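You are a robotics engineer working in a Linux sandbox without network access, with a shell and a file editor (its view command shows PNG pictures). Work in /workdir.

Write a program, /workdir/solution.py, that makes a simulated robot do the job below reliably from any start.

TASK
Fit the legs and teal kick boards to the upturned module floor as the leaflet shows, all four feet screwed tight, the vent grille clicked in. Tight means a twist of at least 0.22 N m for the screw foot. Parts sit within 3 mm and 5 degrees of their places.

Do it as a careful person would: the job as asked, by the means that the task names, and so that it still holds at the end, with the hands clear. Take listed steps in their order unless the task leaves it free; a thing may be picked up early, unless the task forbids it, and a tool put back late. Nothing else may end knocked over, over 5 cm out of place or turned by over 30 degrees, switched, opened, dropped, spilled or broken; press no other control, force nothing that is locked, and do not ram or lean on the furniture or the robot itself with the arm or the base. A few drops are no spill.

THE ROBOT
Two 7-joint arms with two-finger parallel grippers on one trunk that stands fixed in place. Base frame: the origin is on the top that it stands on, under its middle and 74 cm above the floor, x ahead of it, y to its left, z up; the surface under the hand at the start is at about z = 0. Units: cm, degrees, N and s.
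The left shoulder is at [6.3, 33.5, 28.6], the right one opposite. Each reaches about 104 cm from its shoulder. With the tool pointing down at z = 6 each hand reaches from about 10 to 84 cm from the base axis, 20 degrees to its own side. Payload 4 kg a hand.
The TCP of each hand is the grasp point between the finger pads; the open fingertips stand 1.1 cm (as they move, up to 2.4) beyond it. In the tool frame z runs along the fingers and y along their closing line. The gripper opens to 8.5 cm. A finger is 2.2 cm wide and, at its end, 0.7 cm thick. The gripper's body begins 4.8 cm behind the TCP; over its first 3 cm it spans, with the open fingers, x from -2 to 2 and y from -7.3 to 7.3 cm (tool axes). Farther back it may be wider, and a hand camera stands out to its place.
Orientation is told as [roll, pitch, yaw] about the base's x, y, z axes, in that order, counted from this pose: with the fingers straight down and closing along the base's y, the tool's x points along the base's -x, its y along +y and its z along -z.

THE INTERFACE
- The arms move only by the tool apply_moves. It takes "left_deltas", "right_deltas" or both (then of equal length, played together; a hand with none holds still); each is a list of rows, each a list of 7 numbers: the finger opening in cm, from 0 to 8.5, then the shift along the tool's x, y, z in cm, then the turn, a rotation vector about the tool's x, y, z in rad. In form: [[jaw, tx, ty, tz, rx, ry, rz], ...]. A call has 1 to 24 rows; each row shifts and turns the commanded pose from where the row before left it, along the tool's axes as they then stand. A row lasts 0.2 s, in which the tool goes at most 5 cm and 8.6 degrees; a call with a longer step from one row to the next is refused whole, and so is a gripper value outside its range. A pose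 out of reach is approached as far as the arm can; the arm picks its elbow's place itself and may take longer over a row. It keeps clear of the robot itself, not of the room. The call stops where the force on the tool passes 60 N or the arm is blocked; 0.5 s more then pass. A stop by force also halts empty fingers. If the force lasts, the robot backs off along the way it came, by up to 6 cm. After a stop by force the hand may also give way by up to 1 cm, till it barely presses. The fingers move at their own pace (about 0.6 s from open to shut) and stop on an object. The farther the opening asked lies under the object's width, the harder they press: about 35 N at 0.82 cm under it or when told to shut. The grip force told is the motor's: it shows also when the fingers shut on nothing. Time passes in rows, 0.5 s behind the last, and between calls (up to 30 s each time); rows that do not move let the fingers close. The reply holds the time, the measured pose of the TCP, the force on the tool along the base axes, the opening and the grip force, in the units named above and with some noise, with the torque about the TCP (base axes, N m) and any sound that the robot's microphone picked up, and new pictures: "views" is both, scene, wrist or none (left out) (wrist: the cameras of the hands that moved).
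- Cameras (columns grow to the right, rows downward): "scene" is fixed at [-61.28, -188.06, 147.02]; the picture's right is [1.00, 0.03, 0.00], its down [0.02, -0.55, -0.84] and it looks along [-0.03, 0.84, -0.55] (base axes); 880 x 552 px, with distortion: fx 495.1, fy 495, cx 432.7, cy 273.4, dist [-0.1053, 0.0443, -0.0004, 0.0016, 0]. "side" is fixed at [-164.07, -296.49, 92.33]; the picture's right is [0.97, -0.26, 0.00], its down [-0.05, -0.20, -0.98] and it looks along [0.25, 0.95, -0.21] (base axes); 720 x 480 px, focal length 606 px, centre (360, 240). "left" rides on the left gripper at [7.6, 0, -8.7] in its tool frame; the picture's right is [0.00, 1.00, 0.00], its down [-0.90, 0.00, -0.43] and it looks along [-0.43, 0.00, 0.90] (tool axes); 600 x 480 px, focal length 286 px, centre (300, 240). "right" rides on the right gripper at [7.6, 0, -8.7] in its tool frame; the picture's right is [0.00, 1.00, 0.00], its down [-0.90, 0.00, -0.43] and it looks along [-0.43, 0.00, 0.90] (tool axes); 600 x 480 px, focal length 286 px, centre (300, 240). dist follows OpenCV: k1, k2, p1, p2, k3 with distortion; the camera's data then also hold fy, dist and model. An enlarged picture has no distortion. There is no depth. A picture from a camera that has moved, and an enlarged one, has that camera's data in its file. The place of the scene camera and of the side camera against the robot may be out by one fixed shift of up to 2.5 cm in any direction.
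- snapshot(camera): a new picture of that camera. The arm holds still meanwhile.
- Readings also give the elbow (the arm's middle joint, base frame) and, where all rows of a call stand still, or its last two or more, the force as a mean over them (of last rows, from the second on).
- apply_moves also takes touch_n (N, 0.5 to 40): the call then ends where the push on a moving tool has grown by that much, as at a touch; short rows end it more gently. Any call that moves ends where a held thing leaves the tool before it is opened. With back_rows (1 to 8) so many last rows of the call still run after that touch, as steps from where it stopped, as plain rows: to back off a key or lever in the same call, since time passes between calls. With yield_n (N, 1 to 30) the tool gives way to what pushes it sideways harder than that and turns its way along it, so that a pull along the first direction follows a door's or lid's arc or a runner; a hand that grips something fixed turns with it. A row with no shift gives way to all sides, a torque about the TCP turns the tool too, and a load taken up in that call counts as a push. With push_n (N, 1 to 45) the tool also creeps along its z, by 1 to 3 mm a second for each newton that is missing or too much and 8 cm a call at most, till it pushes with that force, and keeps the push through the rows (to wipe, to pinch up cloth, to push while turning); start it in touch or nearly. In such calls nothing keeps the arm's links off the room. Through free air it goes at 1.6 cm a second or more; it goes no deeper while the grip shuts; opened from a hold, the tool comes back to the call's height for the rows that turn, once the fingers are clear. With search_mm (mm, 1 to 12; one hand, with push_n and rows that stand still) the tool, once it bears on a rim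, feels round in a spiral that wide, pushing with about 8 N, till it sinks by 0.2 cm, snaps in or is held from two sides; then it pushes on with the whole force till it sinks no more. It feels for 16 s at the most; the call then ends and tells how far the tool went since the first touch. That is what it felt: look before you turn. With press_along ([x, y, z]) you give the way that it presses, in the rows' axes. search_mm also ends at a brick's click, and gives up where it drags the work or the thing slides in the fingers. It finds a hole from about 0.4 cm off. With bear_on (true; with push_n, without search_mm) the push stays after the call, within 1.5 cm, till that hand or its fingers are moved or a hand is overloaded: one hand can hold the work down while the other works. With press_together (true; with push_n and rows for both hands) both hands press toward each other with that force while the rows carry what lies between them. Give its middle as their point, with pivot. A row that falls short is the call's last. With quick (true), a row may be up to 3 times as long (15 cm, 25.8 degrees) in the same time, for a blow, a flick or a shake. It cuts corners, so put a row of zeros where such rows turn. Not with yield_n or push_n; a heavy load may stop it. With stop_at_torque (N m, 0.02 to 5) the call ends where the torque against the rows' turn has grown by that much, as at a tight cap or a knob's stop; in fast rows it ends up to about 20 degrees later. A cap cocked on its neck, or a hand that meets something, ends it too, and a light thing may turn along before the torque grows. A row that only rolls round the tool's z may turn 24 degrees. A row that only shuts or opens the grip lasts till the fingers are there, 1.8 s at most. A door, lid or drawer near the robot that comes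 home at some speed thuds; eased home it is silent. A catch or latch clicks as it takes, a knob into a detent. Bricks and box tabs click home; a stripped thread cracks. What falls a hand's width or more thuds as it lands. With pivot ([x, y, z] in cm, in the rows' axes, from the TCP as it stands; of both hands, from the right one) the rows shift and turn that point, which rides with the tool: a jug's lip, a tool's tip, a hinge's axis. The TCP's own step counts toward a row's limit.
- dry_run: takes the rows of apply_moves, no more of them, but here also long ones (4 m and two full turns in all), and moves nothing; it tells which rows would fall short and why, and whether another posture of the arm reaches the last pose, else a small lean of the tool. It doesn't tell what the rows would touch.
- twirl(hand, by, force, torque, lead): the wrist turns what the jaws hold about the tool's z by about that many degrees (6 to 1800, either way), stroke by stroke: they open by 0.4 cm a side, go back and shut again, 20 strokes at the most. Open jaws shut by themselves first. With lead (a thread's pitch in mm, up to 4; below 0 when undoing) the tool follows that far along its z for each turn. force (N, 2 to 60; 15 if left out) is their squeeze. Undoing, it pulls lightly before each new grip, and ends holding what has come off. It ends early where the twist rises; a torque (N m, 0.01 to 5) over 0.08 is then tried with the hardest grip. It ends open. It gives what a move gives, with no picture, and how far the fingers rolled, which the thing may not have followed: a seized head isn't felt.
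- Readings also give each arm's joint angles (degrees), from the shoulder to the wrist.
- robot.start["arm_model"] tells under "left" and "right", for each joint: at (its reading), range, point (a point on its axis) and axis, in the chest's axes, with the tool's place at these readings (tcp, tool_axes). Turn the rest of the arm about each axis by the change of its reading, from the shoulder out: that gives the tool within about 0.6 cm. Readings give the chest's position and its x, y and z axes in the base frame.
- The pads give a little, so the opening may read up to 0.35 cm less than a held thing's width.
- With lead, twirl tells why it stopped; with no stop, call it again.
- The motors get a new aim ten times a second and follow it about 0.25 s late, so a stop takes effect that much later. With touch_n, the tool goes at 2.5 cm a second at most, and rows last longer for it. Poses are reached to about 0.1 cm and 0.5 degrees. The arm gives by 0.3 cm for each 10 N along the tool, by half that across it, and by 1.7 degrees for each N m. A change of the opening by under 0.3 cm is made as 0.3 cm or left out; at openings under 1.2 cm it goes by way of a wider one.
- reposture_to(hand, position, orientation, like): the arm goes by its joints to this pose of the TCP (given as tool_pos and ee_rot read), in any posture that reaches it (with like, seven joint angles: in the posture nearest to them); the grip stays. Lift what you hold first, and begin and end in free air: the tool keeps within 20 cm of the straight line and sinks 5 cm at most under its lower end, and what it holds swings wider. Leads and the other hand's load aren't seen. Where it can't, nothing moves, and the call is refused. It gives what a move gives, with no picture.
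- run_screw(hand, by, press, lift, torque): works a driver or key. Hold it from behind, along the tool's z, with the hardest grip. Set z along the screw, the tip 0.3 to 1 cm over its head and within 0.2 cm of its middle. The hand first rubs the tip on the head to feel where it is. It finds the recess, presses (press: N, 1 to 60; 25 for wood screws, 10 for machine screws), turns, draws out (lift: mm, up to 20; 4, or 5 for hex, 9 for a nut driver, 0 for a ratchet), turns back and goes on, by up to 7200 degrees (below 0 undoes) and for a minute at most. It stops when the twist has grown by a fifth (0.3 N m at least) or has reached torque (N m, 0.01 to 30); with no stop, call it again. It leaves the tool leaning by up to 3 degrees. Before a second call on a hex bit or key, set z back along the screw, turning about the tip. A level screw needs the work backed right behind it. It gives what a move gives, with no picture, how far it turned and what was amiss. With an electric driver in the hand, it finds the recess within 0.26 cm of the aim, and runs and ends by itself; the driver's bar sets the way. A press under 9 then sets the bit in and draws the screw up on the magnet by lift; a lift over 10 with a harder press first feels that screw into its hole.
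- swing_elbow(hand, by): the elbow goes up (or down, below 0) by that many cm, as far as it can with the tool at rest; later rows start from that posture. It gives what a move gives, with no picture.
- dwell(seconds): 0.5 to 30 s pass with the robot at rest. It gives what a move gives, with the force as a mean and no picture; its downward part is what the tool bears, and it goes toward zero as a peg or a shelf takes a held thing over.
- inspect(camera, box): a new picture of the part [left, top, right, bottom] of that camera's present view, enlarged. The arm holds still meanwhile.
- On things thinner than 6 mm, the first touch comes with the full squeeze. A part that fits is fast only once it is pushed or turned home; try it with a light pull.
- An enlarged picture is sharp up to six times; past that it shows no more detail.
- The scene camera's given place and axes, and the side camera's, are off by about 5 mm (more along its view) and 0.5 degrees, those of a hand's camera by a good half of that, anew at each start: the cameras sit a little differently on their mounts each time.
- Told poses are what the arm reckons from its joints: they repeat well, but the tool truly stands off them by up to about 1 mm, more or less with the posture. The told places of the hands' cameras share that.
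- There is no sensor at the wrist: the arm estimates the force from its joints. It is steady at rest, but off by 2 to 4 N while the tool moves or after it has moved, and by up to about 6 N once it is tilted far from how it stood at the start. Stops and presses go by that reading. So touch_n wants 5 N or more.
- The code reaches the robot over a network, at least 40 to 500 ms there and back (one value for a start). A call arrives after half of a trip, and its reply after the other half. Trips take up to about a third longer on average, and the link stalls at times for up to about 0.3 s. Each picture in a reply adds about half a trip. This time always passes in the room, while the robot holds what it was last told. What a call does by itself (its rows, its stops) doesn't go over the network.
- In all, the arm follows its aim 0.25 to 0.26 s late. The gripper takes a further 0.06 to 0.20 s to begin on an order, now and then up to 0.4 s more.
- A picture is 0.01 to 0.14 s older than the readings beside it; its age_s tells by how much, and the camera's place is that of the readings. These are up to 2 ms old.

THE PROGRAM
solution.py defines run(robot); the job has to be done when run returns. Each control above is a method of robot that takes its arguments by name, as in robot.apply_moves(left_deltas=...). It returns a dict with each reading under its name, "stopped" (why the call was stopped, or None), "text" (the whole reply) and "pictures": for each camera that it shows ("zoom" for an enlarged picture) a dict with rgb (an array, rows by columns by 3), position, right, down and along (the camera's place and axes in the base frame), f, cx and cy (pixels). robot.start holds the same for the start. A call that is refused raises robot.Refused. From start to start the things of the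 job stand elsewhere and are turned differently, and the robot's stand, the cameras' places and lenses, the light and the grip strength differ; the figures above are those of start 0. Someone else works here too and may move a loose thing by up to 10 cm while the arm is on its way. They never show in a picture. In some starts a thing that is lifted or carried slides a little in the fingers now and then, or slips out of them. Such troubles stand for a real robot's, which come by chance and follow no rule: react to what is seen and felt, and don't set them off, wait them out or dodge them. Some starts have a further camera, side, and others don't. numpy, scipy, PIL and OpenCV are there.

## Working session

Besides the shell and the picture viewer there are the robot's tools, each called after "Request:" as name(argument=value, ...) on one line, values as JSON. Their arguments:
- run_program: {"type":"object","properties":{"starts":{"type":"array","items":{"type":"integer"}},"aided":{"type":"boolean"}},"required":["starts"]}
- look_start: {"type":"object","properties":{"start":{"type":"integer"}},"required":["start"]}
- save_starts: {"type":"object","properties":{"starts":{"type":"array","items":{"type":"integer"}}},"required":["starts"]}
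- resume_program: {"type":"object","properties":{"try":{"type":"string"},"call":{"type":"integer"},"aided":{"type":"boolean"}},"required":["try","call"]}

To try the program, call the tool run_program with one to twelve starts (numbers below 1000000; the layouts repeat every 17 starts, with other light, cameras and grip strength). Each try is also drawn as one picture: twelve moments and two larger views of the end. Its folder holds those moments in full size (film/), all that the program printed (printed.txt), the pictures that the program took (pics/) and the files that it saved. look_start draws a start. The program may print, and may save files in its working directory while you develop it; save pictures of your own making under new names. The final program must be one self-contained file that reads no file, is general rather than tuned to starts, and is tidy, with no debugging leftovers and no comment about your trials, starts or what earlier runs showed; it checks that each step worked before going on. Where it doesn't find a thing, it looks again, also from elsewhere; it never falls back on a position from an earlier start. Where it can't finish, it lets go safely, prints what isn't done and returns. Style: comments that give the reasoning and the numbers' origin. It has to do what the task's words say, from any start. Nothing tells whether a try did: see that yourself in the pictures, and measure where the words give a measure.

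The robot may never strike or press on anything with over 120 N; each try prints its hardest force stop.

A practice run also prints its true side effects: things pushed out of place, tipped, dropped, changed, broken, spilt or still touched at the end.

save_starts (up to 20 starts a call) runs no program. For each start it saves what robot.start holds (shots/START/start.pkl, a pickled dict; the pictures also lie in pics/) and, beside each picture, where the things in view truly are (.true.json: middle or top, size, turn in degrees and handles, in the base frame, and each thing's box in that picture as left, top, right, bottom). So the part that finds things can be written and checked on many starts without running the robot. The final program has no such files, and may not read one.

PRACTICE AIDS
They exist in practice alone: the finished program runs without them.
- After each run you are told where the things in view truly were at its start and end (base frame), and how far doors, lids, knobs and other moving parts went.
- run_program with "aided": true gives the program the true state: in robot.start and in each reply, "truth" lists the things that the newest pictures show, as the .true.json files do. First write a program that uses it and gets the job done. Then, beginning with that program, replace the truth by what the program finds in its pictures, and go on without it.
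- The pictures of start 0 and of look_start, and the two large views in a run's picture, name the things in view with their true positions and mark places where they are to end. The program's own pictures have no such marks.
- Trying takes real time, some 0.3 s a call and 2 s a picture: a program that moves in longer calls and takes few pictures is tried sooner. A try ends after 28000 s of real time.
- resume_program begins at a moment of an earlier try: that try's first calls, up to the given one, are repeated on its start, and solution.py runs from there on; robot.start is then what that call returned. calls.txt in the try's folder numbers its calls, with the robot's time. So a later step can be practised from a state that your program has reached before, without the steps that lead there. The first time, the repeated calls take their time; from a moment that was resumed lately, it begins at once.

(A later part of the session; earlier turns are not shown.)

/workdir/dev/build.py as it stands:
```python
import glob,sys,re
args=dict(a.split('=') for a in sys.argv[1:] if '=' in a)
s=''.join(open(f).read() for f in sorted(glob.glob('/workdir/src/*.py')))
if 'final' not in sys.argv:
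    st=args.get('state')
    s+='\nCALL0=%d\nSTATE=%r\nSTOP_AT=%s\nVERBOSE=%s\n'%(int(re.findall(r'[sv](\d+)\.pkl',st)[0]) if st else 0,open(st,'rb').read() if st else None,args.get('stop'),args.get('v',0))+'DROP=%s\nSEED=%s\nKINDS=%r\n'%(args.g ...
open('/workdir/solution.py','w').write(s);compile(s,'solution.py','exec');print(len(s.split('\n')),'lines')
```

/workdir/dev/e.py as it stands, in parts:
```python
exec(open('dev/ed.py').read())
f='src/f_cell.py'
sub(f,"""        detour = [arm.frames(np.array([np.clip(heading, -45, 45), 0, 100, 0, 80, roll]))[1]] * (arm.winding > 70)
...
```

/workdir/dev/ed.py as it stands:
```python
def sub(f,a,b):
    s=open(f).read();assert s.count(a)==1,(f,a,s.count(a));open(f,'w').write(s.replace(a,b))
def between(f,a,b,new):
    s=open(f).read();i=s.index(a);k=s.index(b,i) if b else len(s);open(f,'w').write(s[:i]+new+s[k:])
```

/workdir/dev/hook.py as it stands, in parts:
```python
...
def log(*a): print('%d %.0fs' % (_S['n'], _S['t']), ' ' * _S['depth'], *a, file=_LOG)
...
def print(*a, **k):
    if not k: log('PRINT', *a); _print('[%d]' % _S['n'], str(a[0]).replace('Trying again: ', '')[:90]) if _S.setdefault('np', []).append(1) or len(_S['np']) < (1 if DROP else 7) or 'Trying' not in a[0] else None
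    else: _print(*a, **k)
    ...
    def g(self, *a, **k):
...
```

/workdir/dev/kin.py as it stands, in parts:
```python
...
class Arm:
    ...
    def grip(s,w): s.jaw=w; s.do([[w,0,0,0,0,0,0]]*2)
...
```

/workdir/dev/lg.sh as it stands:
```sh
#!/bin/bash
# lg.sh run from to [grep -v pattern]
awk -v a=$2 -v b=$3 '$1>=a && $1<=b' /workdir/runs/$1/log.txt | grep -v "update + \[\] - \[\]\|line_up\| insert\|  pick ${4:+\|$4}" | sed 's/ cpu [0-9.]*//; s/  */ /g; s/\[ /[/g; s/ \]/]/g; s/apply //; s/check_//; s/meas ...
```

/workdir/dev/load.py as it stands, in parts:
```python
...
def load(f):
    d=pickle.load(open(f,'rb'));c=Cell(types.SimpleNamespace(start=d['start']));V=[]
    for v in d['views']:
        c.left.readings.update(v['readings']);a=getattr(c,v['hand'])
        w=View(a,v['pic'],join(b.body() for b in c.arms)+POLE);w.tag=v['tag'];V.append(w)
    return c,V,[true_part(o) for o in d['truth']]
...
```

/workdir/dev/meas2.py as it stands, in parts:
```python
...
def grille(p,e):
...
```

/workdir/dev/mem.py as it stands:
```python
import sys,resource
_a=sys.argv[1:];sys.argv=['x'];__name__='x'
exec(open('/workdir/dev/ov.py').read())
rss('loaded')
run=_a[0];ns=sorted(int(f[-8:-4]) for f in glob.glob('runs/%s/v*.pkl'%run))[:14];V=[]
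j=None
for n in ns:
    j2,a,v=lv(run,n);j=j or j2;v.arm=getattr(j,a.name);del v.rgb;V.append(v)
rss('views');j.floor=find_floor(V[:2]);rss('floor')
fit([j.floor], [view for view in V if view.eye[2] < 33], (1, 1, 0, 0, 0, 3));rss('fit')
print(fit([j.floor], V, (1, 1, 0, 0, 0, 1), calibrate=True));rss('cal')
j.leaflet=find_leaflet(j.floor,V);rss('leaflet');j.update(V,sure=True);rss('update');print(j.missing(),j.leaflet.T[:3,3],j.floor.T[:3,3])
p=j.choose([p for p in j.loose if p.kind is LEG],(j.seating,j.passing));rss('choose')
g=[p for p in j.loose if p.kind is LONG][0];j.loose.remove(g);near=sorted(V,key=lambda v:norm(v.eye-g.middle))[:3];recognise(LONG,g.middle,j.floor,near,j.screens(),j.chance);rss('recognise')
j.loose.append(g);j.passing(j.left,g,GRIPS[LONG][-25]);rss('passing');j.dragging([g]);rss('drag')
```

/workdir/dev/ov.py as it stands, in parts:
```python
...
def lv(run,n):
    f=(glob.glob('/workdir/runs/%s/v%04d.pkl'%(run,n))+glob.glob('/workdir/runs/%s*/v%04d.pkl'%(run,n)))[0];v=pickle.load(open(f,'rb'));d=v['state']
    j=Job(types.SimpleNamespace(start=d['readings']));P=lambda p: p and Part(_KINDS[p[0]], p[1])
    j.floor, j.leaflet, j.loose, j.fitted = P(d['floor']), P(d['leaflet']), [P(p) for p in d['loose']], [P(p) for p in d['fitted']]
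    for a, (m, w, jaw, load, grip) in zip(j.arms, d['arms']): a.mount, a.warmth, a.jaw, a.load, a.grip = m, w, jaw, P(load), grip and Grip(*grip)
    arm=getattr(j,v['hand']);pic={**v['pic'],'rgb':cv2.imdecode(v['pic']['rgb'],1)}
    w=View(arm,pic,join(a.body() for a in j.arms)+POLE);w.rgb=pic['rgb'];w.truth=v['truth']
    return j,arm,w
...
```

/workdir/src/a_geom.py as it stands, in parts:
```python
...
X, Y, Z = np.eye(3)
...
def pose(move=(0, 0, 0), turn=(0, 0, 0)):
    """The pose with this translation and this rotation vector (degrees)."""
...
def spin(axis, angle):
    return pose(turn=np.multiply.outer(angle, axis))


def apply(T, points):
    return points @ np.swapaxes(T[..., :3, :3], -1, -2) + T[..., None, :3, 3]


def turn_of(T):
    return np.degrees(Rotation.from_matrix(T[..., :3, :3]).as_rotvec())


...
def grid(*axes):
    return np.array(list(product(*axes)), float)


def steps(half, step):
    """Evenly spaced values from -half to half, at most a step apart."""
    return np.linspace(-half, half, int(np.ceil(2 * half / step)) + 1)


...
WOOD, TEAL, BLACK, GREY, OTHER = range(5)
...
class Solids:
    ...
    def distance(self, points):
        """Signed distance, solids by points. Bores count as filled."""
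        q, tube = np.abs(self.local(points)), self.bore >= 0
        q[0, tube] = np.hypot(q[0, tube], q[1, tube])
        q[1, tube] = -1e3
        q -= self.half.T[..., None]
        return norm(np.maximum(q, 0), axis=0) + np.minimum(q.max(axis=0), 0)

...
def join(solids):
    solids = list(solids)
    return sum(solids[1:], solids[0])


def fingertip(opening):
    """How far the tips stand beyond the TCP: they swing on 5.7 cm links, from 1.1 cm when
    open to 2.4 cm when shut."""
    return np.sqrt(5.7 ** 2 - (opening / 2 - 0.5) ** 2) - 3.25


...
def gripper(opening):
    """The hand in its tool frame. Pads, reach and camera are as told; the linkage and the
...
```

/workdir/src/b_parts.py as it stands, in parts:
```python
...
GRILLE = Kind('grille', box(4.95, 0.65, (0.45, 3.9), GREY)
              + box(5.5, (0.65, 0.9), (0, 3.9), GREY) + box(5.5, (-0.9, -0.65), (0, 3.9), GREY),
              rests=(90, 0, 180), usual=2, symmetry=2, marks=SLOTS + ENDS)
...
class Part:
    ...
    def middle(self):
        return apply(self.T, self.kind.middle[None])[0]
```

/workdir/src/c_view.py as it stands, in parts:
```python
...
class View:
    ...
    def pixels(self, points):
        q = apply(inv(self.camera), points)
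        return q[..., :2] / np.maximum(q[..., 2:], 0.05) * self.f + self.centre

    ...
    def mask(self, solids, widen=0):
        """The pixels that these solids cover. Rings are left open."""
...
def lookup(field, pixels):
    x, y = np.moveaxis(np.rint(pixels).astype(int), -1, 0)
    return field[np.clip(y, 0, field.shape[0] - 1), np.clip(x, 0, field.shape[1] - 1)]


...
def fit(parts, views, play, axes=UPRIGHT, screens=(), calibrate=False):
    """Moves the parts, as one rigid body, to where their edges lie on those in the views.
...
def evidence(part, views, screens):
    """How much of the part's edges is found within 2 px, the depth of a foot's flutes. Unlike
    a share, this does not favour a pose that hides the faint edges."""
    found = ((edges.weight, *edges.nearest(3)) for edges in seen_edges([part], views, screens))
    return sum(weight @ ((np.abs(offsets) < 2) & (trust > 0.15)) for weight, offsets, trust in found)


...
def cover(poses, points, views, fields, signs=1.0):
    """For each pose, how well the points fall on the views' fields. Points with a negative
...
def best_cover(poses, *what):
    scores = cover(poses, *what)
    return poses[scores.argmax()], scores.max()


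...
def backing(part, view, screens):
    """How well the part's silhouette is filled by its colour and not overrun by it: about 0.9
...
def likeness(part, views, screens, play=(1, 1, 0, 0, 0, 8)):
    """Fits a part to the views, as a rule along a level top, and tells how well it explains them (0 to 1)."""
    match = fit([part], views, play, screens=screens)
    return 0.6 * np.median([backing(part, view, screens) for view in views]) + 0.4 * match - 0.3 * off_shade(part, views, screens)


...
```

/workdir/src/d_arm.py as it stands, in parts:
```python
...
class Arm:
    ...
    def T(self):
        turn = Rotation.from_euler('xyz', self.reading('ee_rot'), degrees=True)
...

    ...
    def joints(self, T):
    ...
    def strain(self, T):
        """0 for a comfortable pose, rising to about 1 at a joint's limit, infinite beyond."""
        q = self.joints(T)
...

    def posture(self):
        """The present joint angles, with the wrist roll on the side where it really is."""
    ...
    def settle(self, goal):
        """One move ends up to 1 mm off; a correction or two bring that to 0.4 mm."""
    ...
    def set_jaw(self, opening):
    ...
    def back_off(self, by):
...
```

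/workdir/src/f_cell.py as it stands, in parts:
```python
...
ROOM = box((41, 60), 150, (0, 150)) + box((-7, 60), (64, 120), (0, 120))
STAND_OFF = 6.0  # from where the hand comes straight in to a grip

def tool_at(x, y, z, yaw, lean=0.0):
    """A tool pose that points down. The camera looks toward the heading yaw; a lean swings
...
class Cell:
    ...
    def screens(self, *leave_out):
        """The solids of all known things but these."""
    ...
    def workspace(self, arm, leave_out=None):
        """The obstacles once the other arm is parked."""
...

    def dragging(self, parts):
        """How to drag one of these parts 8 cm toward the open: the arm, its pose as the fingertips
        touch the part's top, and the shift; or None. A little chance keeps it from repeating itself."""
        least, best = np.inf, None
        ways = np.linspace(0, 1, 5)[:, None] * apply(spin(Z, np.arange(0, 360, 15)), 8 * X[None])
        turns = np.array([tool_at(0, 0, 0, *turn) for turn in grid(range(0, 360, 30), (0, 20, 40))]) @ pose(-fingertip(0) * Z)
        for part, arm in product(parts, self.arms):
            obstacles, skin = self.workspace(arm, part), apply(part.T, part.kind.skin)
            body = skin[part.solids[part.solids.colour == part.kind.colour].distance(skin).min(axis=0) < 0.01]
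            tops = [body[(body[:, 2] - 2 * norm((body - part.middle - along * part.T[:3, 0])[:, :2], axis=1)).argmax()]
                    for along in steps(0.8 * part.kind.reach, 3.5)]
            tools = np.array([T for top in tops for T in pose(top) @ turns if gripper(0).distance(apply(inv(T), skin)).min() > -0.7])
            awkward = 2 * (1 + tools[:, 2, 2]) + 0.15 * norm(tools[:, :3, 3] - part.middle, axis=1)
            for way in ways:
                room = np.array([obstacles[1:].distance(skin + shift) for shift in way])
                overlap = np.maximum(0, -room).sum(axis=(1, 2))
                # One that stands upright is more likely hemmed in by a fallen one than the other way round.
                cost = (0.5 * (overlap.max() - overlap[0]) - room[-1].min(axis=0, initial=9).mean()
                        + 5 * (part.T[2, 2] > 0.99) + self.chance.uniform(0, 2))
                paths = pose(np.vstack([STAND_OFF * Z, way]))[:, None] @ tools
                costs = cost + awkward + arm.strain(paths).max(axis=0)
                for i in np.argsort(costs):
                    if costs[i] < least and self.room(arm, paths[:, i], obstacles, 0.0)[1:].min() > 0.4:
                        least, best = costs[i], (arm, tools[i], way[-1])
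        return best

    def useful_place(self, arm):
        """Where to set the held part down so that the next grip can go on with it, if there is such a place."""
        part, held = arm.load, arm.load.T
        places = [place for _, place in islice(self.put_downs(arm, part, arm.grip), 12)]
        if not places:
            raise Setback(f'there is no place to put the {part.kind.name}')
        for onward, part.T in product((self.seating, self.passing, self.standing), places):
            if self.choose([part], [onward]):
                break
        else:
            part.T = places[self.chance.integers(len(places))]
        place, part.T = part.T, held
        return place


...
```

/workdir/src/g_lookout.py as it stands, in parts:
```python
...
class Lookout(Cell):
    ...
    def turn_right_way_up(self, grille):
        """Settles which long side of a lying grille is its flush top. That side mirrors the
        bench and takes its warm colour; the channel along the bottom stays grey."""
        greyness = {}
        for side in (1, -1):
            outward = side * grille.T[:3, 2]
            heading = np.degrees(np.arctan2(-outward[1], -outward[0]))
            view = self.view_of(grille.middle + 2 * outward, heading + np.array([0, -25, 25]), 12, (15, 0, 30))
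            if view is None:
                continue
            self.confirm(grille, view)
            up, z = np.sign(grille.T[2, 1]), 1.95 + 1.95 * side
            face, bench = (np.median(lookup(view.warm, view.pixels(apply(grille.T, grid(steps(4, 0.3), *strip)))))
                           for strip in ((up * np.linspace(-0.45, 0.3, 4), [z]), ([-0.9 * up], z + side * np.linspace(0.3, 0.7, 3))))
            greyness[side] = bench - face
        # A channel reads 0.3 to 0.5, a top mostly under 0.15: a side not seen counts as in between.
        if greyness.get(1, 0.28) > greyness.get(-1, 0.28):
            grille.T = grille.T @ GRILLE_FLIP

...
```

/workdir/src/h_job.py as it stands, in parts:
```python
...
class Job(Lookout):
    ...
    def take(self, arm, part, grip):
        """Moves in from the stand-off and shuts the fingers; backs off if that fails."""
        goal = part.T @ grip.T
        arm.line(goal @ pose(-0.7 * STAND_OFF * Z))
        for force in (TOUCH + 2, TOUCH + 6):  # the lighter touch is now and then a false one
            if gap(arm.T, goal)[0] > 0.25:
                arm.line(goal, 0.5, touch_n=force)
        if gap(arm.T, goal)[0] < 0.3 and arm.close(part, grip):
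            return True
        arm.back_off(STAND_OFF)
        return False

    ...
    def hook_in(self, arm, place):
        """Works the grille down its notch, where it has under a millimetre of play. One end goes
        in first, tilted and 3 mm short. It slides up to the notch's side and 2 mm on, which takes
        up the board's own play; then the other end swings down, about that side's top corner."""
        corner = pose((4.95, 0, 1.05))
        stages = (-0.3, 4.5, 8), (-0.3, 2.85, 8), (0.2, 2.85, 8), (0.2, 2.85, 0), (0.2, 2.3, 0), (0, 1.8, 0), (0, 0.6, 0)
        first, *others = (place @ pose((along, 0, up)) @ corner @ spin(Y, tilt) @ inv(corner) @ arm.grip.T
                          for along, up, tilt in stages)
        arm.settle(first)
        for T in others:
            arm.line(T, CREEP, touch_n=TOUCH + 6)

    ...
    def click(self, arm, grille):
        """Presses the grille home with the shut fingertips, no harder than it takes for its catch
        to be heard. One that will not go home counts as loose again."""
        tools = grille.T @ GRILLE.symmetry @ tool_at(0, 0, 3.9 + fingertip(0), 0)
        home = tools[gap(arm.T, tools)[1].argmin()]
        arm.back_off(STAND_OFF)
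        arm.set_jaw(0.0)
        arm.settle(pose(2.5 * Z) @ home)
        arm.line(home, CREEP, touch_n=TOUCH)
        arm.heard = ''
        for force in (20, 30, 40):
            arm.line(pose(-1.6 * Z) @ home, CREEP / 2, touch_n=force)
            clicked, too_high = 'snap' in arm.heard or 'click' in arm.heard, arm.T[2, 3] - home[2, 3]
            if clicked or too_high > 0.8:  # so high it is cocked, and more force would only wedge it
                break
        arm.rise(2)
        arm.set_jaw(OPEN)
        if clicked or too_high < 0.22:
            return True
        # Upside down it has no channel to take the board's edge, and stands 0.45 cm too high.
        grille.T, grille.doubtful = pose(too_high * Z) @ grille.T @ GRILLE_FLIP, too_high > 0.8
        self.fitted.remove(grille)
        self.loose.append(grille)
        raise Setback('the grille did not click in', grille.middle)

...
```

```bash
cd /workdir && cp -r src src_old6 && python - <<'P'
exec(open('dev/ed.py').read())
sub('src/c_view.py','''    scores = cover(poses, *what)
''','''    scores = np.hstack([cover(poses[i:i + 2000], *what) for i in range(0, len(poses), 2000)])
''')
between('src/f_cell.py','    def dragging(self, parts):','    def useful_place','''    def dragging(self, parts):
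        """How to drag one of these parts 8 cm toward the open: the arm, its pose as the fingertips
        touch the part's top, and the shift; or None. A little chance keeps it from repeating itself."""
        least, best = np.inf, None
        ways = np.linspace(0, 1, 5)[:, None] * apply(spin(Z, np.arange(0, 360, 15)), 8 * X[None])
        turns = np.array([tool_at(0, 0, 0, *turn) for turn in grid(range(0, 360, 30), (0, 20, 40))]) @ pose(-fingertip(0) * Z)
        for part, arm in product(parts, self.arms):
            kind, obstacles, own = part.kind, self.workspace(arm, part), part.solids
            skin, body = apply(part.T, kind.skin), own[own.colour == kind.colour].skin(0.4)
            tops = [body[(body[:, 2] - 2 * norm((body - part.middle - along * part.T[:3, 0])[:, :2], axis=1)).argmax()]
                    for along in ([0] if kind.round else steps(0.8 * kind.reach, 3.5))]
            tools = np.array([T for top in tops for T in pose(top) @ turns if gripper(0).distance(apply(inv(T), skin)).min() > -0.7])
            awkward = 2 * (1 + tools[:, 2, 2]) + 0.15 * norm(tools[:, :3, 3] - part.middle, axis=1)
            for way in ways:
                room = np.array([obstacles[1:].distance(skin + shift) for shift in way])
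                overlap = np.maximum(0, -room).sum(axis=(1, 2))
                # One that stands upright is more likely hemmed in by a fallen one than the other way round.
                # A round one on its side would roll out from under the fingers, except lengthwise.
                cost = (0.5 * (overlap.max() - overlap[0]) - room[-1].min(axis=0, initial=9).mean()
                        + 0.3 * abs(part.middle[0] + way[-1, 0] - WORK_X) + 5 * (part.T[2, 2] > 0.99)
                        + 0.4 * kind.round * abs(np.cross(part.T[:3, 2], way[-1])[2]) + self.chance.uniform(0, 3))
                paths = pose(np.vstack([STAND_OFF * Z, way]))[:, None] @ tools
                costs = cost + awkward + arm.strain(paths).max(axis=0)
                for i in np.argsort(costs):
                    if costs[i] < least and self.room(arm, paths[:, i], obstacles, 0.0)[1:].min() > 0.4:
                        least, best = costs[i], (arm, tools[i], way[-1])
        return best

''')
sub('src/f_cell.py','''STAND_OFF = 6.0''','''WORK_X = 35.0  # how far ahead the arms reach down most easily
STAND_OFF = 6.0''')
between('src/g_lookout.py','''            up, z = np.sign''','''        # A channel reads''','''            up, z, known = np.sign(grille.T[2, 1]), 1.95 + 1.95 * side, join(self.screens(grille))
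            clear = view.free & ~view.mask(known[known.colour != WOOD], 3)
            strips = (up * np.linspace(-0.45, 0.3, 4), [z]), ([-0.9 * up], z + side * np.linspace(0.3, 0.7, 3))
            face, bench = (view.pixels(apply(grille.T, grid(steps(4, 0.3), *strip))) for strip in strips)
            face, bench = (lookup(view.warm, pixels)[lookup(clear, pixels)] for pixels in (face, bench))
            if min(len(face), len(bench)) > 25:
                greyness[side] = np.median(bench) - np.median(face)
''')
between('src/h_job.py','''        tools = grille.T @ GRILLE.symmetry''','''        arm.back_off(STAND_OFF)
        arm.set_jaw(0.0)''','''        # Set askew, the tips bridge the channel of a grille that is upside down.
        tools = grille.T @ spin(Z, np.array([35, 145, 215, 325])) @ tool_at(0, 0, 3.9 + fingertip(0), 0)
        home = tools[(norm(arm.joints(tools) - arm.posture(), axis=1) + 30 * arm.strain(tools)).argmin()]
''')
sub('src/h_job.py','''        arm.heard = ''
        for force in (20''','''        for force in (20''')
sub('src/h_job.py','''        arm.settle(first)
''','''        arm.settle(first)
        arm.heard = ''
''')
P
python dev/build.py && python dev/mem.py 043_start323
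cat > dev/wu.py <<'P'
import sys,re
_a=sys.argv[1:];sys.argv=['x'];__name__='x'
exec(open('/workdir/dev/ov.py').read())
ims=[]
for f in sorted(sum((glob.glob('/workdir/runs/%s*/log.txt'%r) for r in _a),[])):
    run=f.split('/')[-2];L=open(f).read().split('\n')
    for i,l in enumerate(L):
        if ' turn_right_way_up' in l:
            ns=[int(x.split()[0]) for x in L[i+1:i+12] if ' confirm' in x][:2];out=[];cnt=[]
            for side,n in zip((1,-1),ns):
                j,a,view=lv(run,n);self=j;grille=[p for p in j.loose if p.kind is GRILLE][0];likeness(grille,[view],j.screens(grille))
                up, z, known = np.sign(grille.T[2, 1]), 1.95 + 1.95 * side, join(self.screens(grille))
                clear = view.free & ~view.mask(known[known.colour != WOOD], 3)
                strips = (up * np.linspace(-0.45, 0.3, 4), [z]), ([-0.9 * up], z + side * np.linspace(0.3, 0.7, 3))
                face, bench = [view.pixels(apply(grille.T, grid(steps(4, 0.3), *strip))) for strip in strips]
                face, bench = [lookup(view.warm, pixels)[lookup(clear, pixels)] for pixels in (face, bench)]
                cnt.append((len(face),len(bench)))
                out.append(np.median(bench)-np.median(face) if min(cnt[-1])>0 else np.nan)
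            print(run,np.round(out,2),cnt,'WRONG' if any('WRONGWAY' in x for x in L[i:i+12]) else '')
P
python dev/wu.py 035 043
```

```text
1953 lines
loaded peak 107 MB now 93 cpu 2.7
views peak 265 MB now 266 cpu 3.1
floor peak 312 MB now 282 cpu 4.0
fit peak 312 MB now 267 cpu 5.1
0.8837924501843477
cal peak 312 MB now 268 cpu 5.8
leaflet peak 312 MB now 278 cpu 9.1
update peak 312 MB now 271 cpu 26.8
[] [62.41 -8.55  0.  ] [32.47 -5.1  -0.  ]
choose peak 312 MB now 273 cpu 29.4
recognise peak 312 MB now 276 cpu 46.4
passing peak 312 MB now 276 cpu 46.8
drag peak 312 MB now 282 cpu 47.4
035_start300 [0.29 0.44] [(112, 84), (112, 84)] 
035_start301 [0.07 0.43] [(112, 84), (112, 84)] 
035_start302 [0.34 0.22] [(112, 84), (112, 84)] 
035_start303 [0.45 0.32] [(112, 84), (112, 84)] 
035_start304 [0.47 0.  ] [(112, 84), (112, 84)] 
035_start305 [-0.05  0.44] [(112, 84), (112, 84)] 
035_start306 [0.05 0.47] [(112, 84), (112, 84)] 
035_start308 [0.01 0.46] [(112, 84), (112, 84)] 
035_start309 [0.05 0.44] [(112, 84), (112, 84)] 
035_start310 [0.43 0.05] [(112, 84), (112, 84)] 
035_start311 [0.44 0.04] [(112, 84), (112, 84)] 
043_start320 [0.37 0.17] [(112, 84), (112, 84)] 
043_start320 [0.15 0.38] [(112, 84), (112, 84)] 
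043_start322 [-0.01  0.45] [(112, 84), (112, 84)] 
043_start325 [0.01 0.44] [(112, 84), (112, 84)] 
043_start325 [0.02 0.38] [(112, 84), (112, 84)] 
043_start327 [0.42 0.11] [(112, 84), (112, 84)] 
043_start327 [0.13 0.41] [(112, 84), (112, 84)] 
043_start328 [0.47 0.37] [(112, 84), (111, 84)] WRONG
043_start329 [-0.02  0.39] [(112, 84), (75, 28)] WRONG
043_start330 [0.02 0.4 ] [(112, 84), (112, 84)] WRONG
043_start331 [ 0.48 -0.01] [(112, 84), (112, 84)] 
```

```bash
cd /workdir && python dev/build.py state=runs/043_start328/v0489.pkl
```

```text
1953 lines
```

Request:
resume_program(try="043_start328", call=489)

```text
start 328: the program ran to its end; ended at 2145 s after 209 calls; force stops 0; side effects: none; picture: runs/044_start328/film.png
truly, at the start (base frame, cm): plinth leg middle [43.4, -30.3, 2.8], turned -93.0 degrees; plinth leg middle [17.3, -39.5, 2.8], turned 30.0 degrees; plinth leg middle [39.0, -39.1, 2.8], turned 76.0 degrees; plinth leg middle [34.8, -50.6, 2.8], turned 86.0 degrees; short kick board middle [34.5, 18.0, 3.4], turned 0.0 degrees; short kick board middle [34.5, 27.0, 3.4], turned 0.0 degrees; long kick board middle [27.9, 36.4, 2.9], turned 177.0 degrees; screw foot middle [53.3, -49.4, 1.1], turned 167.0 degrees; screw foot middle [12.3, -3.4, 1.1], turned -170.0 degrees; screw foot middle [36.8, -23.0, 1.1], turned 91.0 degrees; screw foot middle [47.2, -16.1, 1.1], turned 47.0 degrees; vent grille middle [6.1, -20.4, 0.9], turned 59.0 degrees; plinth leaflet middle [62.5, -9.2, 13.3], turned -91.0 degrees; module floor middle [32.5, -5.0, 4.3], turned -90.0 degrees
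truly, at the end (base frame, cm): plinth leg middle [38.3, 4.4, 4.6], turned 157.0 degrees; plinth leg middle [26.7, -14.6, 4.6], turned 108.0 degrees; plinth leg middle [38.3, -14.6, 4.6], turned 105.0 degrees; plinth leg middle [26.6, 4.4, 4.6], turned -83.0 degrees; short kick board middle [32.5, 5.8, 4.7], turned -180.0 degrees; short kick board middle [32.4, -16.0, 4.7], turned 0.0 degrees; long kick board middle [25.5, -5.2, 4.7], turned -90.0 degrees; screw foot middle [38.3, 4.5, 8.4], turned -154.0 degrees; screw foot middle [26.7, -14.5, 8.4], turned 137.0 degrees; screw foot middle [38.3, -14.5, 8.4], turned 14.0 degrees; screw foot middle [26.7, 4.5, 8.4], turned 162.0 degrees; vent grille middle [30.4, -32.3, 2.0], turned 31.0 degrees
[526] the grille did not click in.
[556] the grille has slid in the fingers.
[558] the grille has slid in the fingers.
[565] something is in the way of the grille.
[571] something is in the way of the grille.
[577] something is in the way of the grille.
[698] Not done: a grille could not be fitted; still to be fitted: 1 x grille
```

```bash
cd /workdir; W=170 dev/lg.sh 044_start328 514 700 "travel\|floor\|update" | grep -v "stops so far\|{'touch_n': 1[04].0}" | head -110
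```

```text
514 1788s hold m 0.90 d [0.01 0.01 -0.01] [0.08 0. 0.15] at [23.2 -5.16 5.69]
515 1790s click left grille
521 1799s . l 10 {'touch_n': 8.0} [23.17 -5.09 10.49] F [-0.4 -0.9 2.1] w 0.0 stopped in row 10 (left hand): the force on the tool changed by as much as was asked; the co
522 1801s . l 17 {'touch_n': 20} [23.2 -5.12 10.48] F [-0.8 -1.4 1.6] w 0.0 stopped in row 9 (left hand): the force on the tool changed by as much as was asked; the comma
523 1804s . l 17 {'touch_n': 30} [23.22 -5.11 10.47] F [0. -0.7 3.1] w 0.0 stopped in row 13 (left hand): the force on the tool changed by as much as was asked; the comma
524 1808s . l 17 {'touch_n': 40} [23.25 -5.12 10.47] F [0.3 -1.3 3.7] w 0.0 stopped in row 17 (left hand): the force on the tool changed by as much as was asked; the comm
526 1810s PRINT Trying again: the grille did not click in.
526 1810s choose [23.2 -5.11 6.09] right grip [3.7 0. 0.26] [0. 0. 1.] q [55. 23. 132. 0. 25. -36.]
530 1835s confirm 0.88 [-0.01 -0.08 -0.]
535 1841s hold m 0.73 d [-0.03 0.09 -0.02] [0.38 -0. -0.01] at [23.24 -5.24 14.09]
535 1841s pass_over right 
538 1852s . r swing 0 {'by': 20} [40.11 10.23 24.58] F [-1.6 -0.3 -0.7] w 1.79 
542 1860s hold m 0.88 d [-0.03 -0.04 -0.09] [0.14 -0.99 0.05] at [40.16 11.77 20.91]
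549 1869s hold m 0.90 d [-0.02 -0.02 0.03] [-0.03 -0.82 0.02] at [40.11 11.76 20.9]
553 1883s hold m 0.82 d [-0.07 0.03 0.08] [0.17 -0.48 0.08] at [23.1 -5.04 12.46]
556 1886s hold m 0.66 d [0.03 0.01 0.97] [0.42 -25.92 0.66] at [23.19 -5.15 9.31]
556 1886s PRINT Trying again: the grille has slid in the fingers.
556 1886s useful_place left
556 1886s choose [31. -32. 1.95] left grip [0. 0. 3.64] [0. 0. -1.] q [-69. 70. 37. 0. 74. -9.]
556 1886s set_down left 
558 1891s hold m 0.62 d [-0.39 -0.01 0.28] [0.23 -13.62 0.4] at [30.94 -31.85 9.35]
558 1891s PRINT Trying again: the grille has slid in the fingers.
558 1891s useful_place left
558 1891s choose [31. -32. 1.95] left grip [0. 0. 3.64] [0. 0. -1.] q [-69. 70. 37. 0. 74. 81.]
558 1891s set_down left 
560 1899s . l swing 0 {'by': 20} [32.48 -31.2 12.58] F [1.1 -0.2 -1.1] w 1.79 
561 1900s hold m 0.78 d [0.01 0.04 0.] [-0.19 0. 0.3] at [31. -31.97 9.96]
562 1904s . l 13 {'touch_n': 12.0} [32.44 -31.19 6.59] F [1.5 -0.1 1.2] w 1.79 
563 1906s . l 9 {'touch_n': 8.0} [32.47 -31.27 6.28] F [1.7 0.4 1.7] w 1.79 stopped in row 5 (left hand): the force on the tool changed by as much as was asked; the comma
564 1907s . l 8 {'touch_n': 8.0} [32.49 -31.28 6.27] F [1.5 0.3 1.7] w 1.79 stopped in row 4 (left hand): the force on the tool changed by as much as was asked; the comma
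565 1908s PRINT Trying again: something is in the way of the grille.
565 1908s useful_place left
565 1908s choose [31. -32. 1.95] left grip [0. 0. 3.64] [0. 0. -1.] q [-69. 70. 37. 0. 74. 81.]
565 1908s set_down left 
567 1910s hold m 0.82 d [0.01 -0.01 -0.] [-0.05 -0. -0.] at [31.04 -32.07 9.9]
568 1914s . l 12 {'touch_n': 12.0} [32.49 -31.23 6.59] F [0.8 0.5 1.1] w 1.79 
569 1916s . l 9 {'touch_n': 8.0} [32.49 -31.25 6.26] F [1.4 0.4 1.2] w 1.79 stopped in row 6 (left hand): the force on the tool changed by as much as was asked; the comma
570 1917s . l 8 {'touch_n': 8.0} [32.49 -31.22 6.26] F [1.3 0.1 1.4] w 1.79 stopped in row 5 (left hand): the force on the tool changed by as much as was asked; the comma
571 1918s PRINT Trying again: something is in the way of the grille.
571 1918s useful_place left
571 1918s choose [31. -32. 1.95] left grip [0. 0. 3.64] [0. 0. -1.] q [-69. 70. 37. 0. 74. 81.]
571 1918s set_down left 
573 1921s hold m 0.79 d [0. 0.01 -0.02] [0.03 -0. 0.01] at [31.09 -32.01 10.03]
574 1925s . l 13 {'touch_n': 12.0} [32.36 -31.25 6.54] F [0.9 -0.4 -0.2] w 1.79 
575 1926s . l 9 {'touch_n': 8.0} [32.4 -31.27 6.23] F [-0.1 0.1 1.1] w 1.79 stopped in row 5 (left hand): the force on the tool changed by as much as was asked; the comma
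576 1928s . l 8 {'touch_n': 8.0} [32.41 -31.29 6.23] F [0. -0.1 1.5] w 1.79 stopped in row 4 (left hand): the force on the tool changed by as much as was asked; the comma
577 1929s PRINT Trying again: something is in the way of the grille.
577 1929s useful_place left
577 1929s choose [31. -32. 1.95] left grip [0. 0. 3.64] [0. 0. -1.] q [-69. 70. 37. 0. 74. 81.]
577 1929s set_down left 
579 1931s hold m 0.78 d [-0. -0.01 -0.02] [0.02 -0. 0.03] at [31. -32.06 9.94]
580 1935s . l 12 {'touch_n': 12.0} [32.57 -31.24 6.39] F [0.2 -1.3 0.7] w 1.79 
581 1936s . l 8 {'touch_n': 8.0} [32.55 -31.29 6.24] F [-0.2 -0.5 2.] w 1.79 stopped in row 4 (left hand): the force on the tool changed by as much as was asked; the comm
582 1938s . l 8 {'touch_n': 8.0} [32.55 -31.3 6.23] F [-0.6 -0.4 2.1] w 1.79 stopped in row 4 (left hand): the force on the tool changed by as much as was asked; the comm
583 1939s PRINT Trying again: something is in the way of the grille.
583 1939s useful_place left
583 1939s choose [31. -32. 1.95] left grip [0. 0. 3.64] [0. 0. -1.] q [-69. 70. 37. 0. 74. 81.]
583 1939s set_down left 
585 1941s hold m 0.79 d [0.01 0.01 0.01] [-0.1 -0. 0.03] at [30.97 -32.05 9.99]
586 1945s . l 13 {'touch_n': 12.0} [32.47 -31.27 6.39] F [1.5 -0.9 1.1] w 1.79 
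587 1947s . l 8 {'touch_n': 8.0} [32.49 -31.3 6.24] F [0.6 -0.5 1.8] w 1.79 stopped in row 5 (left hand): the force on the tool changed by as much as was asked; the comma
588 1948s . l 8 {'touch_n': 8.0} [32.51 -31.27 6.24] F [0.8 -0.9 1.9] w 1.79 stopped in row 4 (left hand): the force on the tool changed by as much as was asked; the comm
589 1949s PRINT Trying again: something is in the way of the grille.
589 1949s useful_place left
589 1949s choose [31. -32. 1.95] left grip [0. 0. 3.64] [0. 0. -1.] q [-69. 70. 37. 0. 74. 81.]
589 1949s set_down left 
591 1952s hold m 0.79 d [-0.01 -0.01 -0.] [0.06 0. -0.09] at [31.01 -32.03 9.94]
592 1955s . l 12 {'touch_n': 12.0} [32.48 -31.27 6.43] F [1.1 -0.4 1.9] w 1.79 
593 1957s . l 8 {'touch_n': 8.0} [32.48 -31.29 6.23] F [0.3 -0.1 2.6] w 1.79 stopped in row 5 (left hand): the force on the tool changed by as much as was asked; the comm
594 1958s . l 8 {'touch_n': 8.0} [32.48 -31.29 6.23] F [0.5 -1.2 2.1] w 1.79 stopped in row 4 (left hand): the force on the tool changed by as much as was asked; the comm
595 1959s PRINT Trying again: something is in the way of the grille.
595 1959s useful_place left
595 1959s choose [31. -32. 1.95] left grip [0. 0. 3.64] [0. 0. -1.] q [-69. 70. 37. 0. 74. 81.]
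595 1959s set_down left 
597 1962s hold m 0.79 d [0.01 0. -0.02] [-0.03 0. 0.04] at [31.05 -31.97 9.9]
598 1966s . l 12 {'touch_n': 12.0} [32.45 -31.23 6.47] F [0.7 -0.3 1.2] w 1.79 
599 1967s . l 9 {'touch_n': 8.0} [32.47 -31.25 6.24] F [0.3 -0.8 2.3] w 1.79 stopped in row 5 (left hand): the force on the tool changed by as much as was asked; the comm
600 1969s . l 8 {'touch_n': 8.0} [32.48 -31.26 6.24] F [0.4 -0.4 2.9] w 1.79 stopped in row 4 (left hand): the force on the tool changed by as much as was asked; the comm
601 1970s PRINT Trying again: something is in the way of the grille.
601 1970s useful_place left
601 1970s choose [31. -32. 1.95] left grip [0. 0. 3.64] [0. 0. -1.] q [-69. 70. 37. 0. 74. 81.]
601 1970s set_down left 
603 1972s hold m 0.77 d [0. -0. -0.] [-0.01 0. -0.05] at [31.03 -32.11 9.94]
604 1976s . l 12 {'touch_n': 12.0} [32.4 -31.21 6.41] F [1. -0.4 1.] w 1.79 
605 1977s . l 8 {'touch_n': 8.0} [32.43 -31.26 6.21] F [0.8 -1.4 1.7] w 1.79 stopped in row 5 (left hand): the force on the tool changed by as much as was asked; the comm
606 1979s . l 8 {'touch_n': 8.0} [32.43 -31.26 6.21] F [0.7 -1.6 1.8] w 1.79 stopped in row 4 (left hand): the force on the tool changed by as much as was asked; the comm
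607 1980s PRINT Trying again: something is in the way of the grille.
607 1980s useful_place left
607 1980s choose [31. -32. 1.95] left grip [0. 0. 3.64] [0. 0. -1.] q [-69. 70. 37. 0. 74. 81.]
607 1980s set_down left 
609 1982s hold m 0.78 d [-0.01 -0. -0.01] [0.05 -0. 0.02] at [31.12 -32.07 9.97]
610 1986s . l 13 {'touch_n': 12.0} [32.5 -31.23 6.5] F [1.4 -1. 1.8] w 1.79 
611 1988s . l 9 {'touch_n': 8.0} [32.5 -31.25 6.23] F [1.1 -0.2 2.8] w 1.79 stopped in row 5 (left hand): the force on the tool changed by as much as was asked; the comma
612 1989s . l 8 {'touch_n': 8.0} [32.51 -31.27 6.21] F [0.7 -0.1 2.4] w 1.79 stopped in row 5 (left hand): the force on the tool changed by as much as was asked; the comm
613 1990s PRINT Trying again: something is in the way of the grille.
613 1990s useful_place left
613 1990s choose [31. -32. 1.95] left grip [0. 0. 3.64] [0. 0. -1.] q [-69. 70. 37. 0. 74. 81.]
613 1990s set_down left 
615 1993s hold m 0.77 d [0.01 0. -0.] [0.04 -0. 0.01] at [31.04 -32.03 9.95]
616 1996s . l 12 {'touch_n': 12.0} [32.45 -31.27 6.43] F [1.7 -0.5 1.3] w 1.79 
617 1998s . l 8 {'touch_n': 8.0} [32.47 -31.31 6.19] F [1.3 -1.3 2.4] w 1.79 stopped in row 5 (left hand): the force on the tool changed by as much as was asked; the comm
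618 2000s . l 8 {'touch_n': 8.0} [32.48 -31.32 6.18] F [0.9 -1.3 2.3] w 1.79 stopped in row 4 (left hand): the force on the tool changed by as much as was asked; the comm
619 2001s PRINT Trying again: something is in the way of the grille.
619 2001s useful_place left
619 2001s choose [31. -32. 1.95] left grip [0. 0. 3.64] [0. 0. -1.] q [-69. 70. 37. 0. 74. 81.]
619 2001s set_down left 
621 2003s hold m 0.78 d [-0.01 0.01 -0.01] [-0. -0. 0.02] at [31.04 -32.01 9.99]
622 2007s . l 13 {'touch_n': 12.0} [32.45 -31.24 6.49] F [1.1 -0.7 -0.1] w 1.79 
623 2009s . l 9 {'touch_n': 8.0} [32.49 -31.28 6.18] F [0.9 -0.2 1.3] w 1.79 stopped in row 5 (left hand): the force on the tool changed by as much as was asked; the comm
624 2010s . l 7 {'touch_n': 8.0} [32.5 -31.3 6.16] F [1. -0.9 1.2] w 1.79 stopped in row 4 (left hand): the force on the tool changed by as much as was asked; the command
```

```bash
cd /workdir && W=170 dev/lg.sh 044_start328 549 561 | head -30; python dev/ov.py 044_start328 553 556 558 561 cols=2
```

```text
549 1869s hold m 0.90 d [-0.02 -0.02 0.03] [-0.03 -0.82 0.02] at [40.11 11.76 20.9]
550 1875s travel r [28. -53.07 32.] [-43. -1. 105. 0. 76. 4.] [-20. -2. 23. 106. 0. 76. -4.]
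552 1882s travel l [23.17 -5.11 14.28] [-66. 26. 107. -1. 47. 24.] [44. 30. -31. 106. 19. 49. 6.]
553 1883s hold m 0.82 d [-0.07 0.03 0.08] [0.17 -0.48 0.08] at [23.1 -5.04 12.46]
556 1886s hold m 0.66 d [0.03 0.01 0.97] [0.42 -25.92 0.66] at [23.19 -5.15 9.31]
556 1886s PRINT Trying again: the grille has slid in the fingers.
556 1886s useful_place left
556 1886s choose [31. -32. 1.95] left grip [0. 0. 3.64] [0. 0. -1.] q [-69. 70. 37. 0. 74. -9.]
556 1886s set_down left 
557 1890s travel l [30.43 -30.93 12.44] [-71. 44. 82. 11. 27. -21.] [65. 45. -12. 82. 28. 30. -33.]
558 1891s hold m 0.62 d [-0.39 -0.01 0.28] [0.23 -13.62 0.4] at [30.94 -31.85 9.35]
558 1891s PRINT Trying again: the grille has slid in the fingers.
558 1891s useful_place left
558 1891s choose [31. -32. 1.95] left grip [0. 0. 3.64] [0. 0. -1.] q [-69. 70. 37. 0. 74. 81.]
558 1891s set_down left 
560 1899s . l swing 0 {'by': 20} [32.48 -31.2 12.58] F [1.1 -0.2 -1.1] w 1.79 
560 1899s travel l [32.45 -31.21 12.55] [-51. 69. 35. -41. 85. 105.] [46. 70. -19. 35. -23. 82. 100.]
561 1900s hold m 0.78 d [0.01 0.04 0.] [-0.19 0. 0.3] at [31. -31.97 9.96]
```

View /workdir/pics/m.png

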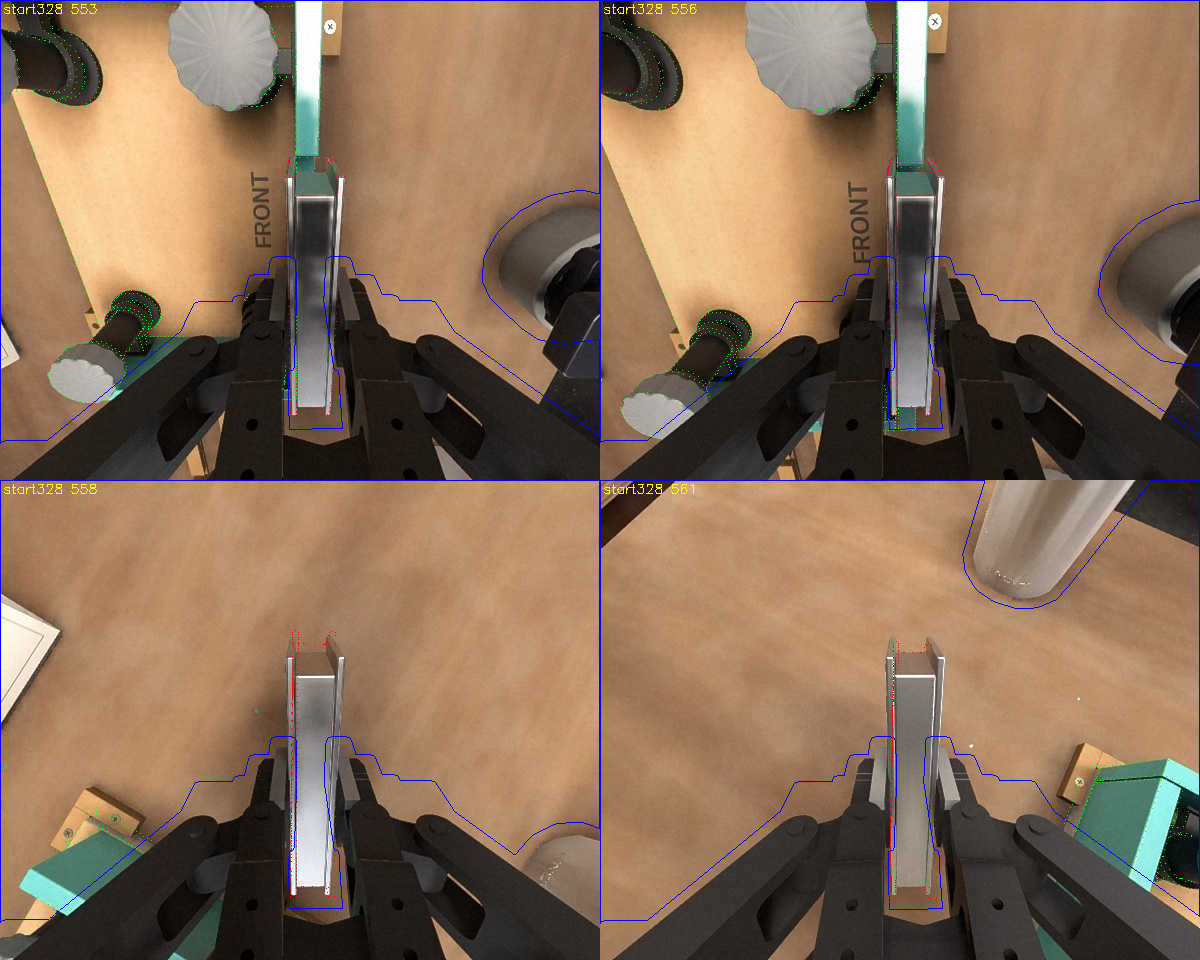

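```bash
cd /workdir && cat > dev/gp.py <<'P'
import sys,re
_a=sys.argv[1:];sys.argv=['x'];__name__='x'
exec(open('/workdir/dev/ov.py').read())
from multiprocessing import Pool
def one(f):
    run=f.split('/')[-2];n=int(f[-8:-4])
    d=pickle.load(open(f,'rb'));a=d['state']['arms'][0 if d['hand']=='left' else 1]
    if not a[3] or a[3][0]!='grille': return
    j,arm,v=lv(run,n);part=arm.load;screens=j.screens(part);views=[v]
    if abs(arm.grip.T[2,2])<0.7: return
    def guess(T,play):
        trial=Part(part.kind,T);m=fit([trial],views,play,arm.T,screens)
        return m,evidence(trial,views,screens),backing(trial,v,screens),turn_of(inv(arm.T)@trial.T@arm.grip.T)[1]
    pads = arm.T @ pose((fingertip(arm.grip.width) - 1) * Z)
    g0=guess(part.T,(0.2,0.1,0.15,0.7,0,0.7))
    gs=[guess(pads @ pose(0.6 * Z, p * Y) @ inv(pads) @ part.T,(0.7,0.1,0.6,0.7,7,0.7)) for p in steps(28,14)]
    b=max(gs,key=lambda g:g[0]*g[1])
    return b[0]*b[1]/g0[0]/g0[1],run,n,np.round(g0,2),np.round(b,2)
fs=sorted(sum((glob.glob('/workdir/runs/%s*/v0[3-9]*.pkl'%r) for r in _a),[]))
fs=[f for f in fs if not('044' in f and int(f[-8:-4])>562)]
with Pool(4) as p: R=[r for r in p.map(one,fs,4) if r]
R.sort(key=lambda r:-r[0]);print(len(R),np.percentile([r[0] for r in R],[10,50,75,90]))
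for r in R[:25]: print('%.2f'%r[0],*r[1:])
P
nproc; time python dev/gp.py 035 043 044
```

```text
2Traceback (most recent call last):
  File "/workdir/dev/gp.py", line 21, in <module>
    with Pool(4) as p: R=[r for r in p.map(one,fs,4) if r]
                                     ~~~~~^^^^^^^^^^
    return self._map_async(func, iterable, mapstar, chunksize).get()
           ~~~~~~~~~~~~~~~~~~~~~~~~~~~~~~~~~~~~~~~~~~~~~~~~~~~~~~~^^
    raise self._value
    put(task)
    ~~~^^^^^^
    self._send_bytes(_ForkingPickler.dumps(obj))
                     ~~~~~~~~~~~~~~~~~~~~~^^^^^
    cls(buf, protocol).dump(obj)
    ~~~~~~~~~~~~~~~~~~~~~~~^^^^^
_pickle.PicklingError: Can't pickle <function one at 0x7faff2d79580>: import of module 'x' failed

real	0m4.022s
user	0m3.636s
sys	0m0.322s
```

```bash
cd /workdir && sed -i 's/^with Pool.*/R=[r for r in map(one,fs) if r]/' dev/gp.py && time python dev/gp.py 035 043 044
```

```text
129 [0.84 1.02 1.2  1.56]
2.75 035_start303 470 [ 0.37 84.86  0.82 -0.  ] [  0.78 109.99   0.92  17.57]
2.16 035_start303 473 [  0.55 134.85   0.66  -0.  ] [  0.92 176.01   0.66  -1.41]
2.12 035_start302 473 [  0.52 117.39   0.97   0.  ] [  0.83 156.64   1.     2.29]
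2.09 043_start325 442 [  0.55 105.05   0.95  -0.  ] [  0.77 156.97   0.98   3.11]
2.05 035_start308 429 [ 0.53 65.12  0.65  0.  ] [ 0.73 96.49  0.84 -4.82]
2.01 035_start304 418 [ 0.54 62.94  0.25 -0.  ] [  0.68 100.88   0.47   9.98]
1.88 035_start306 415 [  0.63 116.37   0.84  -0.  ] [  0.87 158.05   0.87   6.52]
1.85 044_start328 556 [  0.81 165.32   0.93   0.  ] [  0.69 363.02   0.74 -10.65]
1.82 043_start328 488 [  0.75 131.03   0.93  -0.  ] [  0.82 217.61   0.92   0.77]
1.81 035_start303 454 [  0.55 107.14   0.76  -0.  ] [  0.78 137.03   0.85   9.87]
1.71 035_start306 418 [  0.62 114.82   0.91   0.  ] [  0.8  151.26   0.91   1.69]
1.66 043_start330 517 [  0.6  121.49   0.97   0.  ] [  0.77 155.61   0.96   1.27]
1.56 035_start306 422 [  0.63 119.79   0.87   0.  ] [  0.79 151.07   0.87   1.51]
1.56 044_start328 492 [  0.84 149.39   0.95  -0.  ] [  0.71 275.21   0.84 -21.5 ]
1.52 035_start302 486 [ 0.65 88.42  0.78  0.  ] [  0.8  108.89   0.7  -11.16]
1.52 035_start306 436 [  0.6  157.86   0.82   0.  ] [  0.78 185.24   0.78  -2.88]
1.47 044_start328 558 [  0.49 263.12   0.7   -0.  ] [  0.61 308.86   0.59 -13.68]
1.45 035_start306 431 [  0.61 112.19   0.54  -0.  ] [  0.76 130.1    0.77   7.73]
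1.43 035_start311 404 [  0.68 135.05   0.83   0.  ] [  0.85 154.44   0.93  -5.77]
1.42 035_start302 479 [  0.68 140.02   0.9    0.  ] [  0.83 161.5    0.98  -5.93]
1.39 035_start311 408 [  0.69 136.45   0.92  -0.  ] [  0.86 153.09   0.92  -5.26]
1.36 043_start330 510 [  0.71 130.37   0.29   0.  ] [  0.82 153.67   0.02   1.1 ]
1.33 035_start311 402 [  0.69 147.38   0.94   0.  ] [  0.87 154.06   0.92  -1.53]
1.32 035_start302 475 [  0.68 141.18   0.81  -0.  ] [  0.82 154.67   0.96  -6.66]
1.31 043_start330 539 [  0.59 135.98   0.99  -0.  ] [  0.63 164.91   0.96   8.62]
real	1m18.653s
user	2m18.535s
sys	0m3.092s
```

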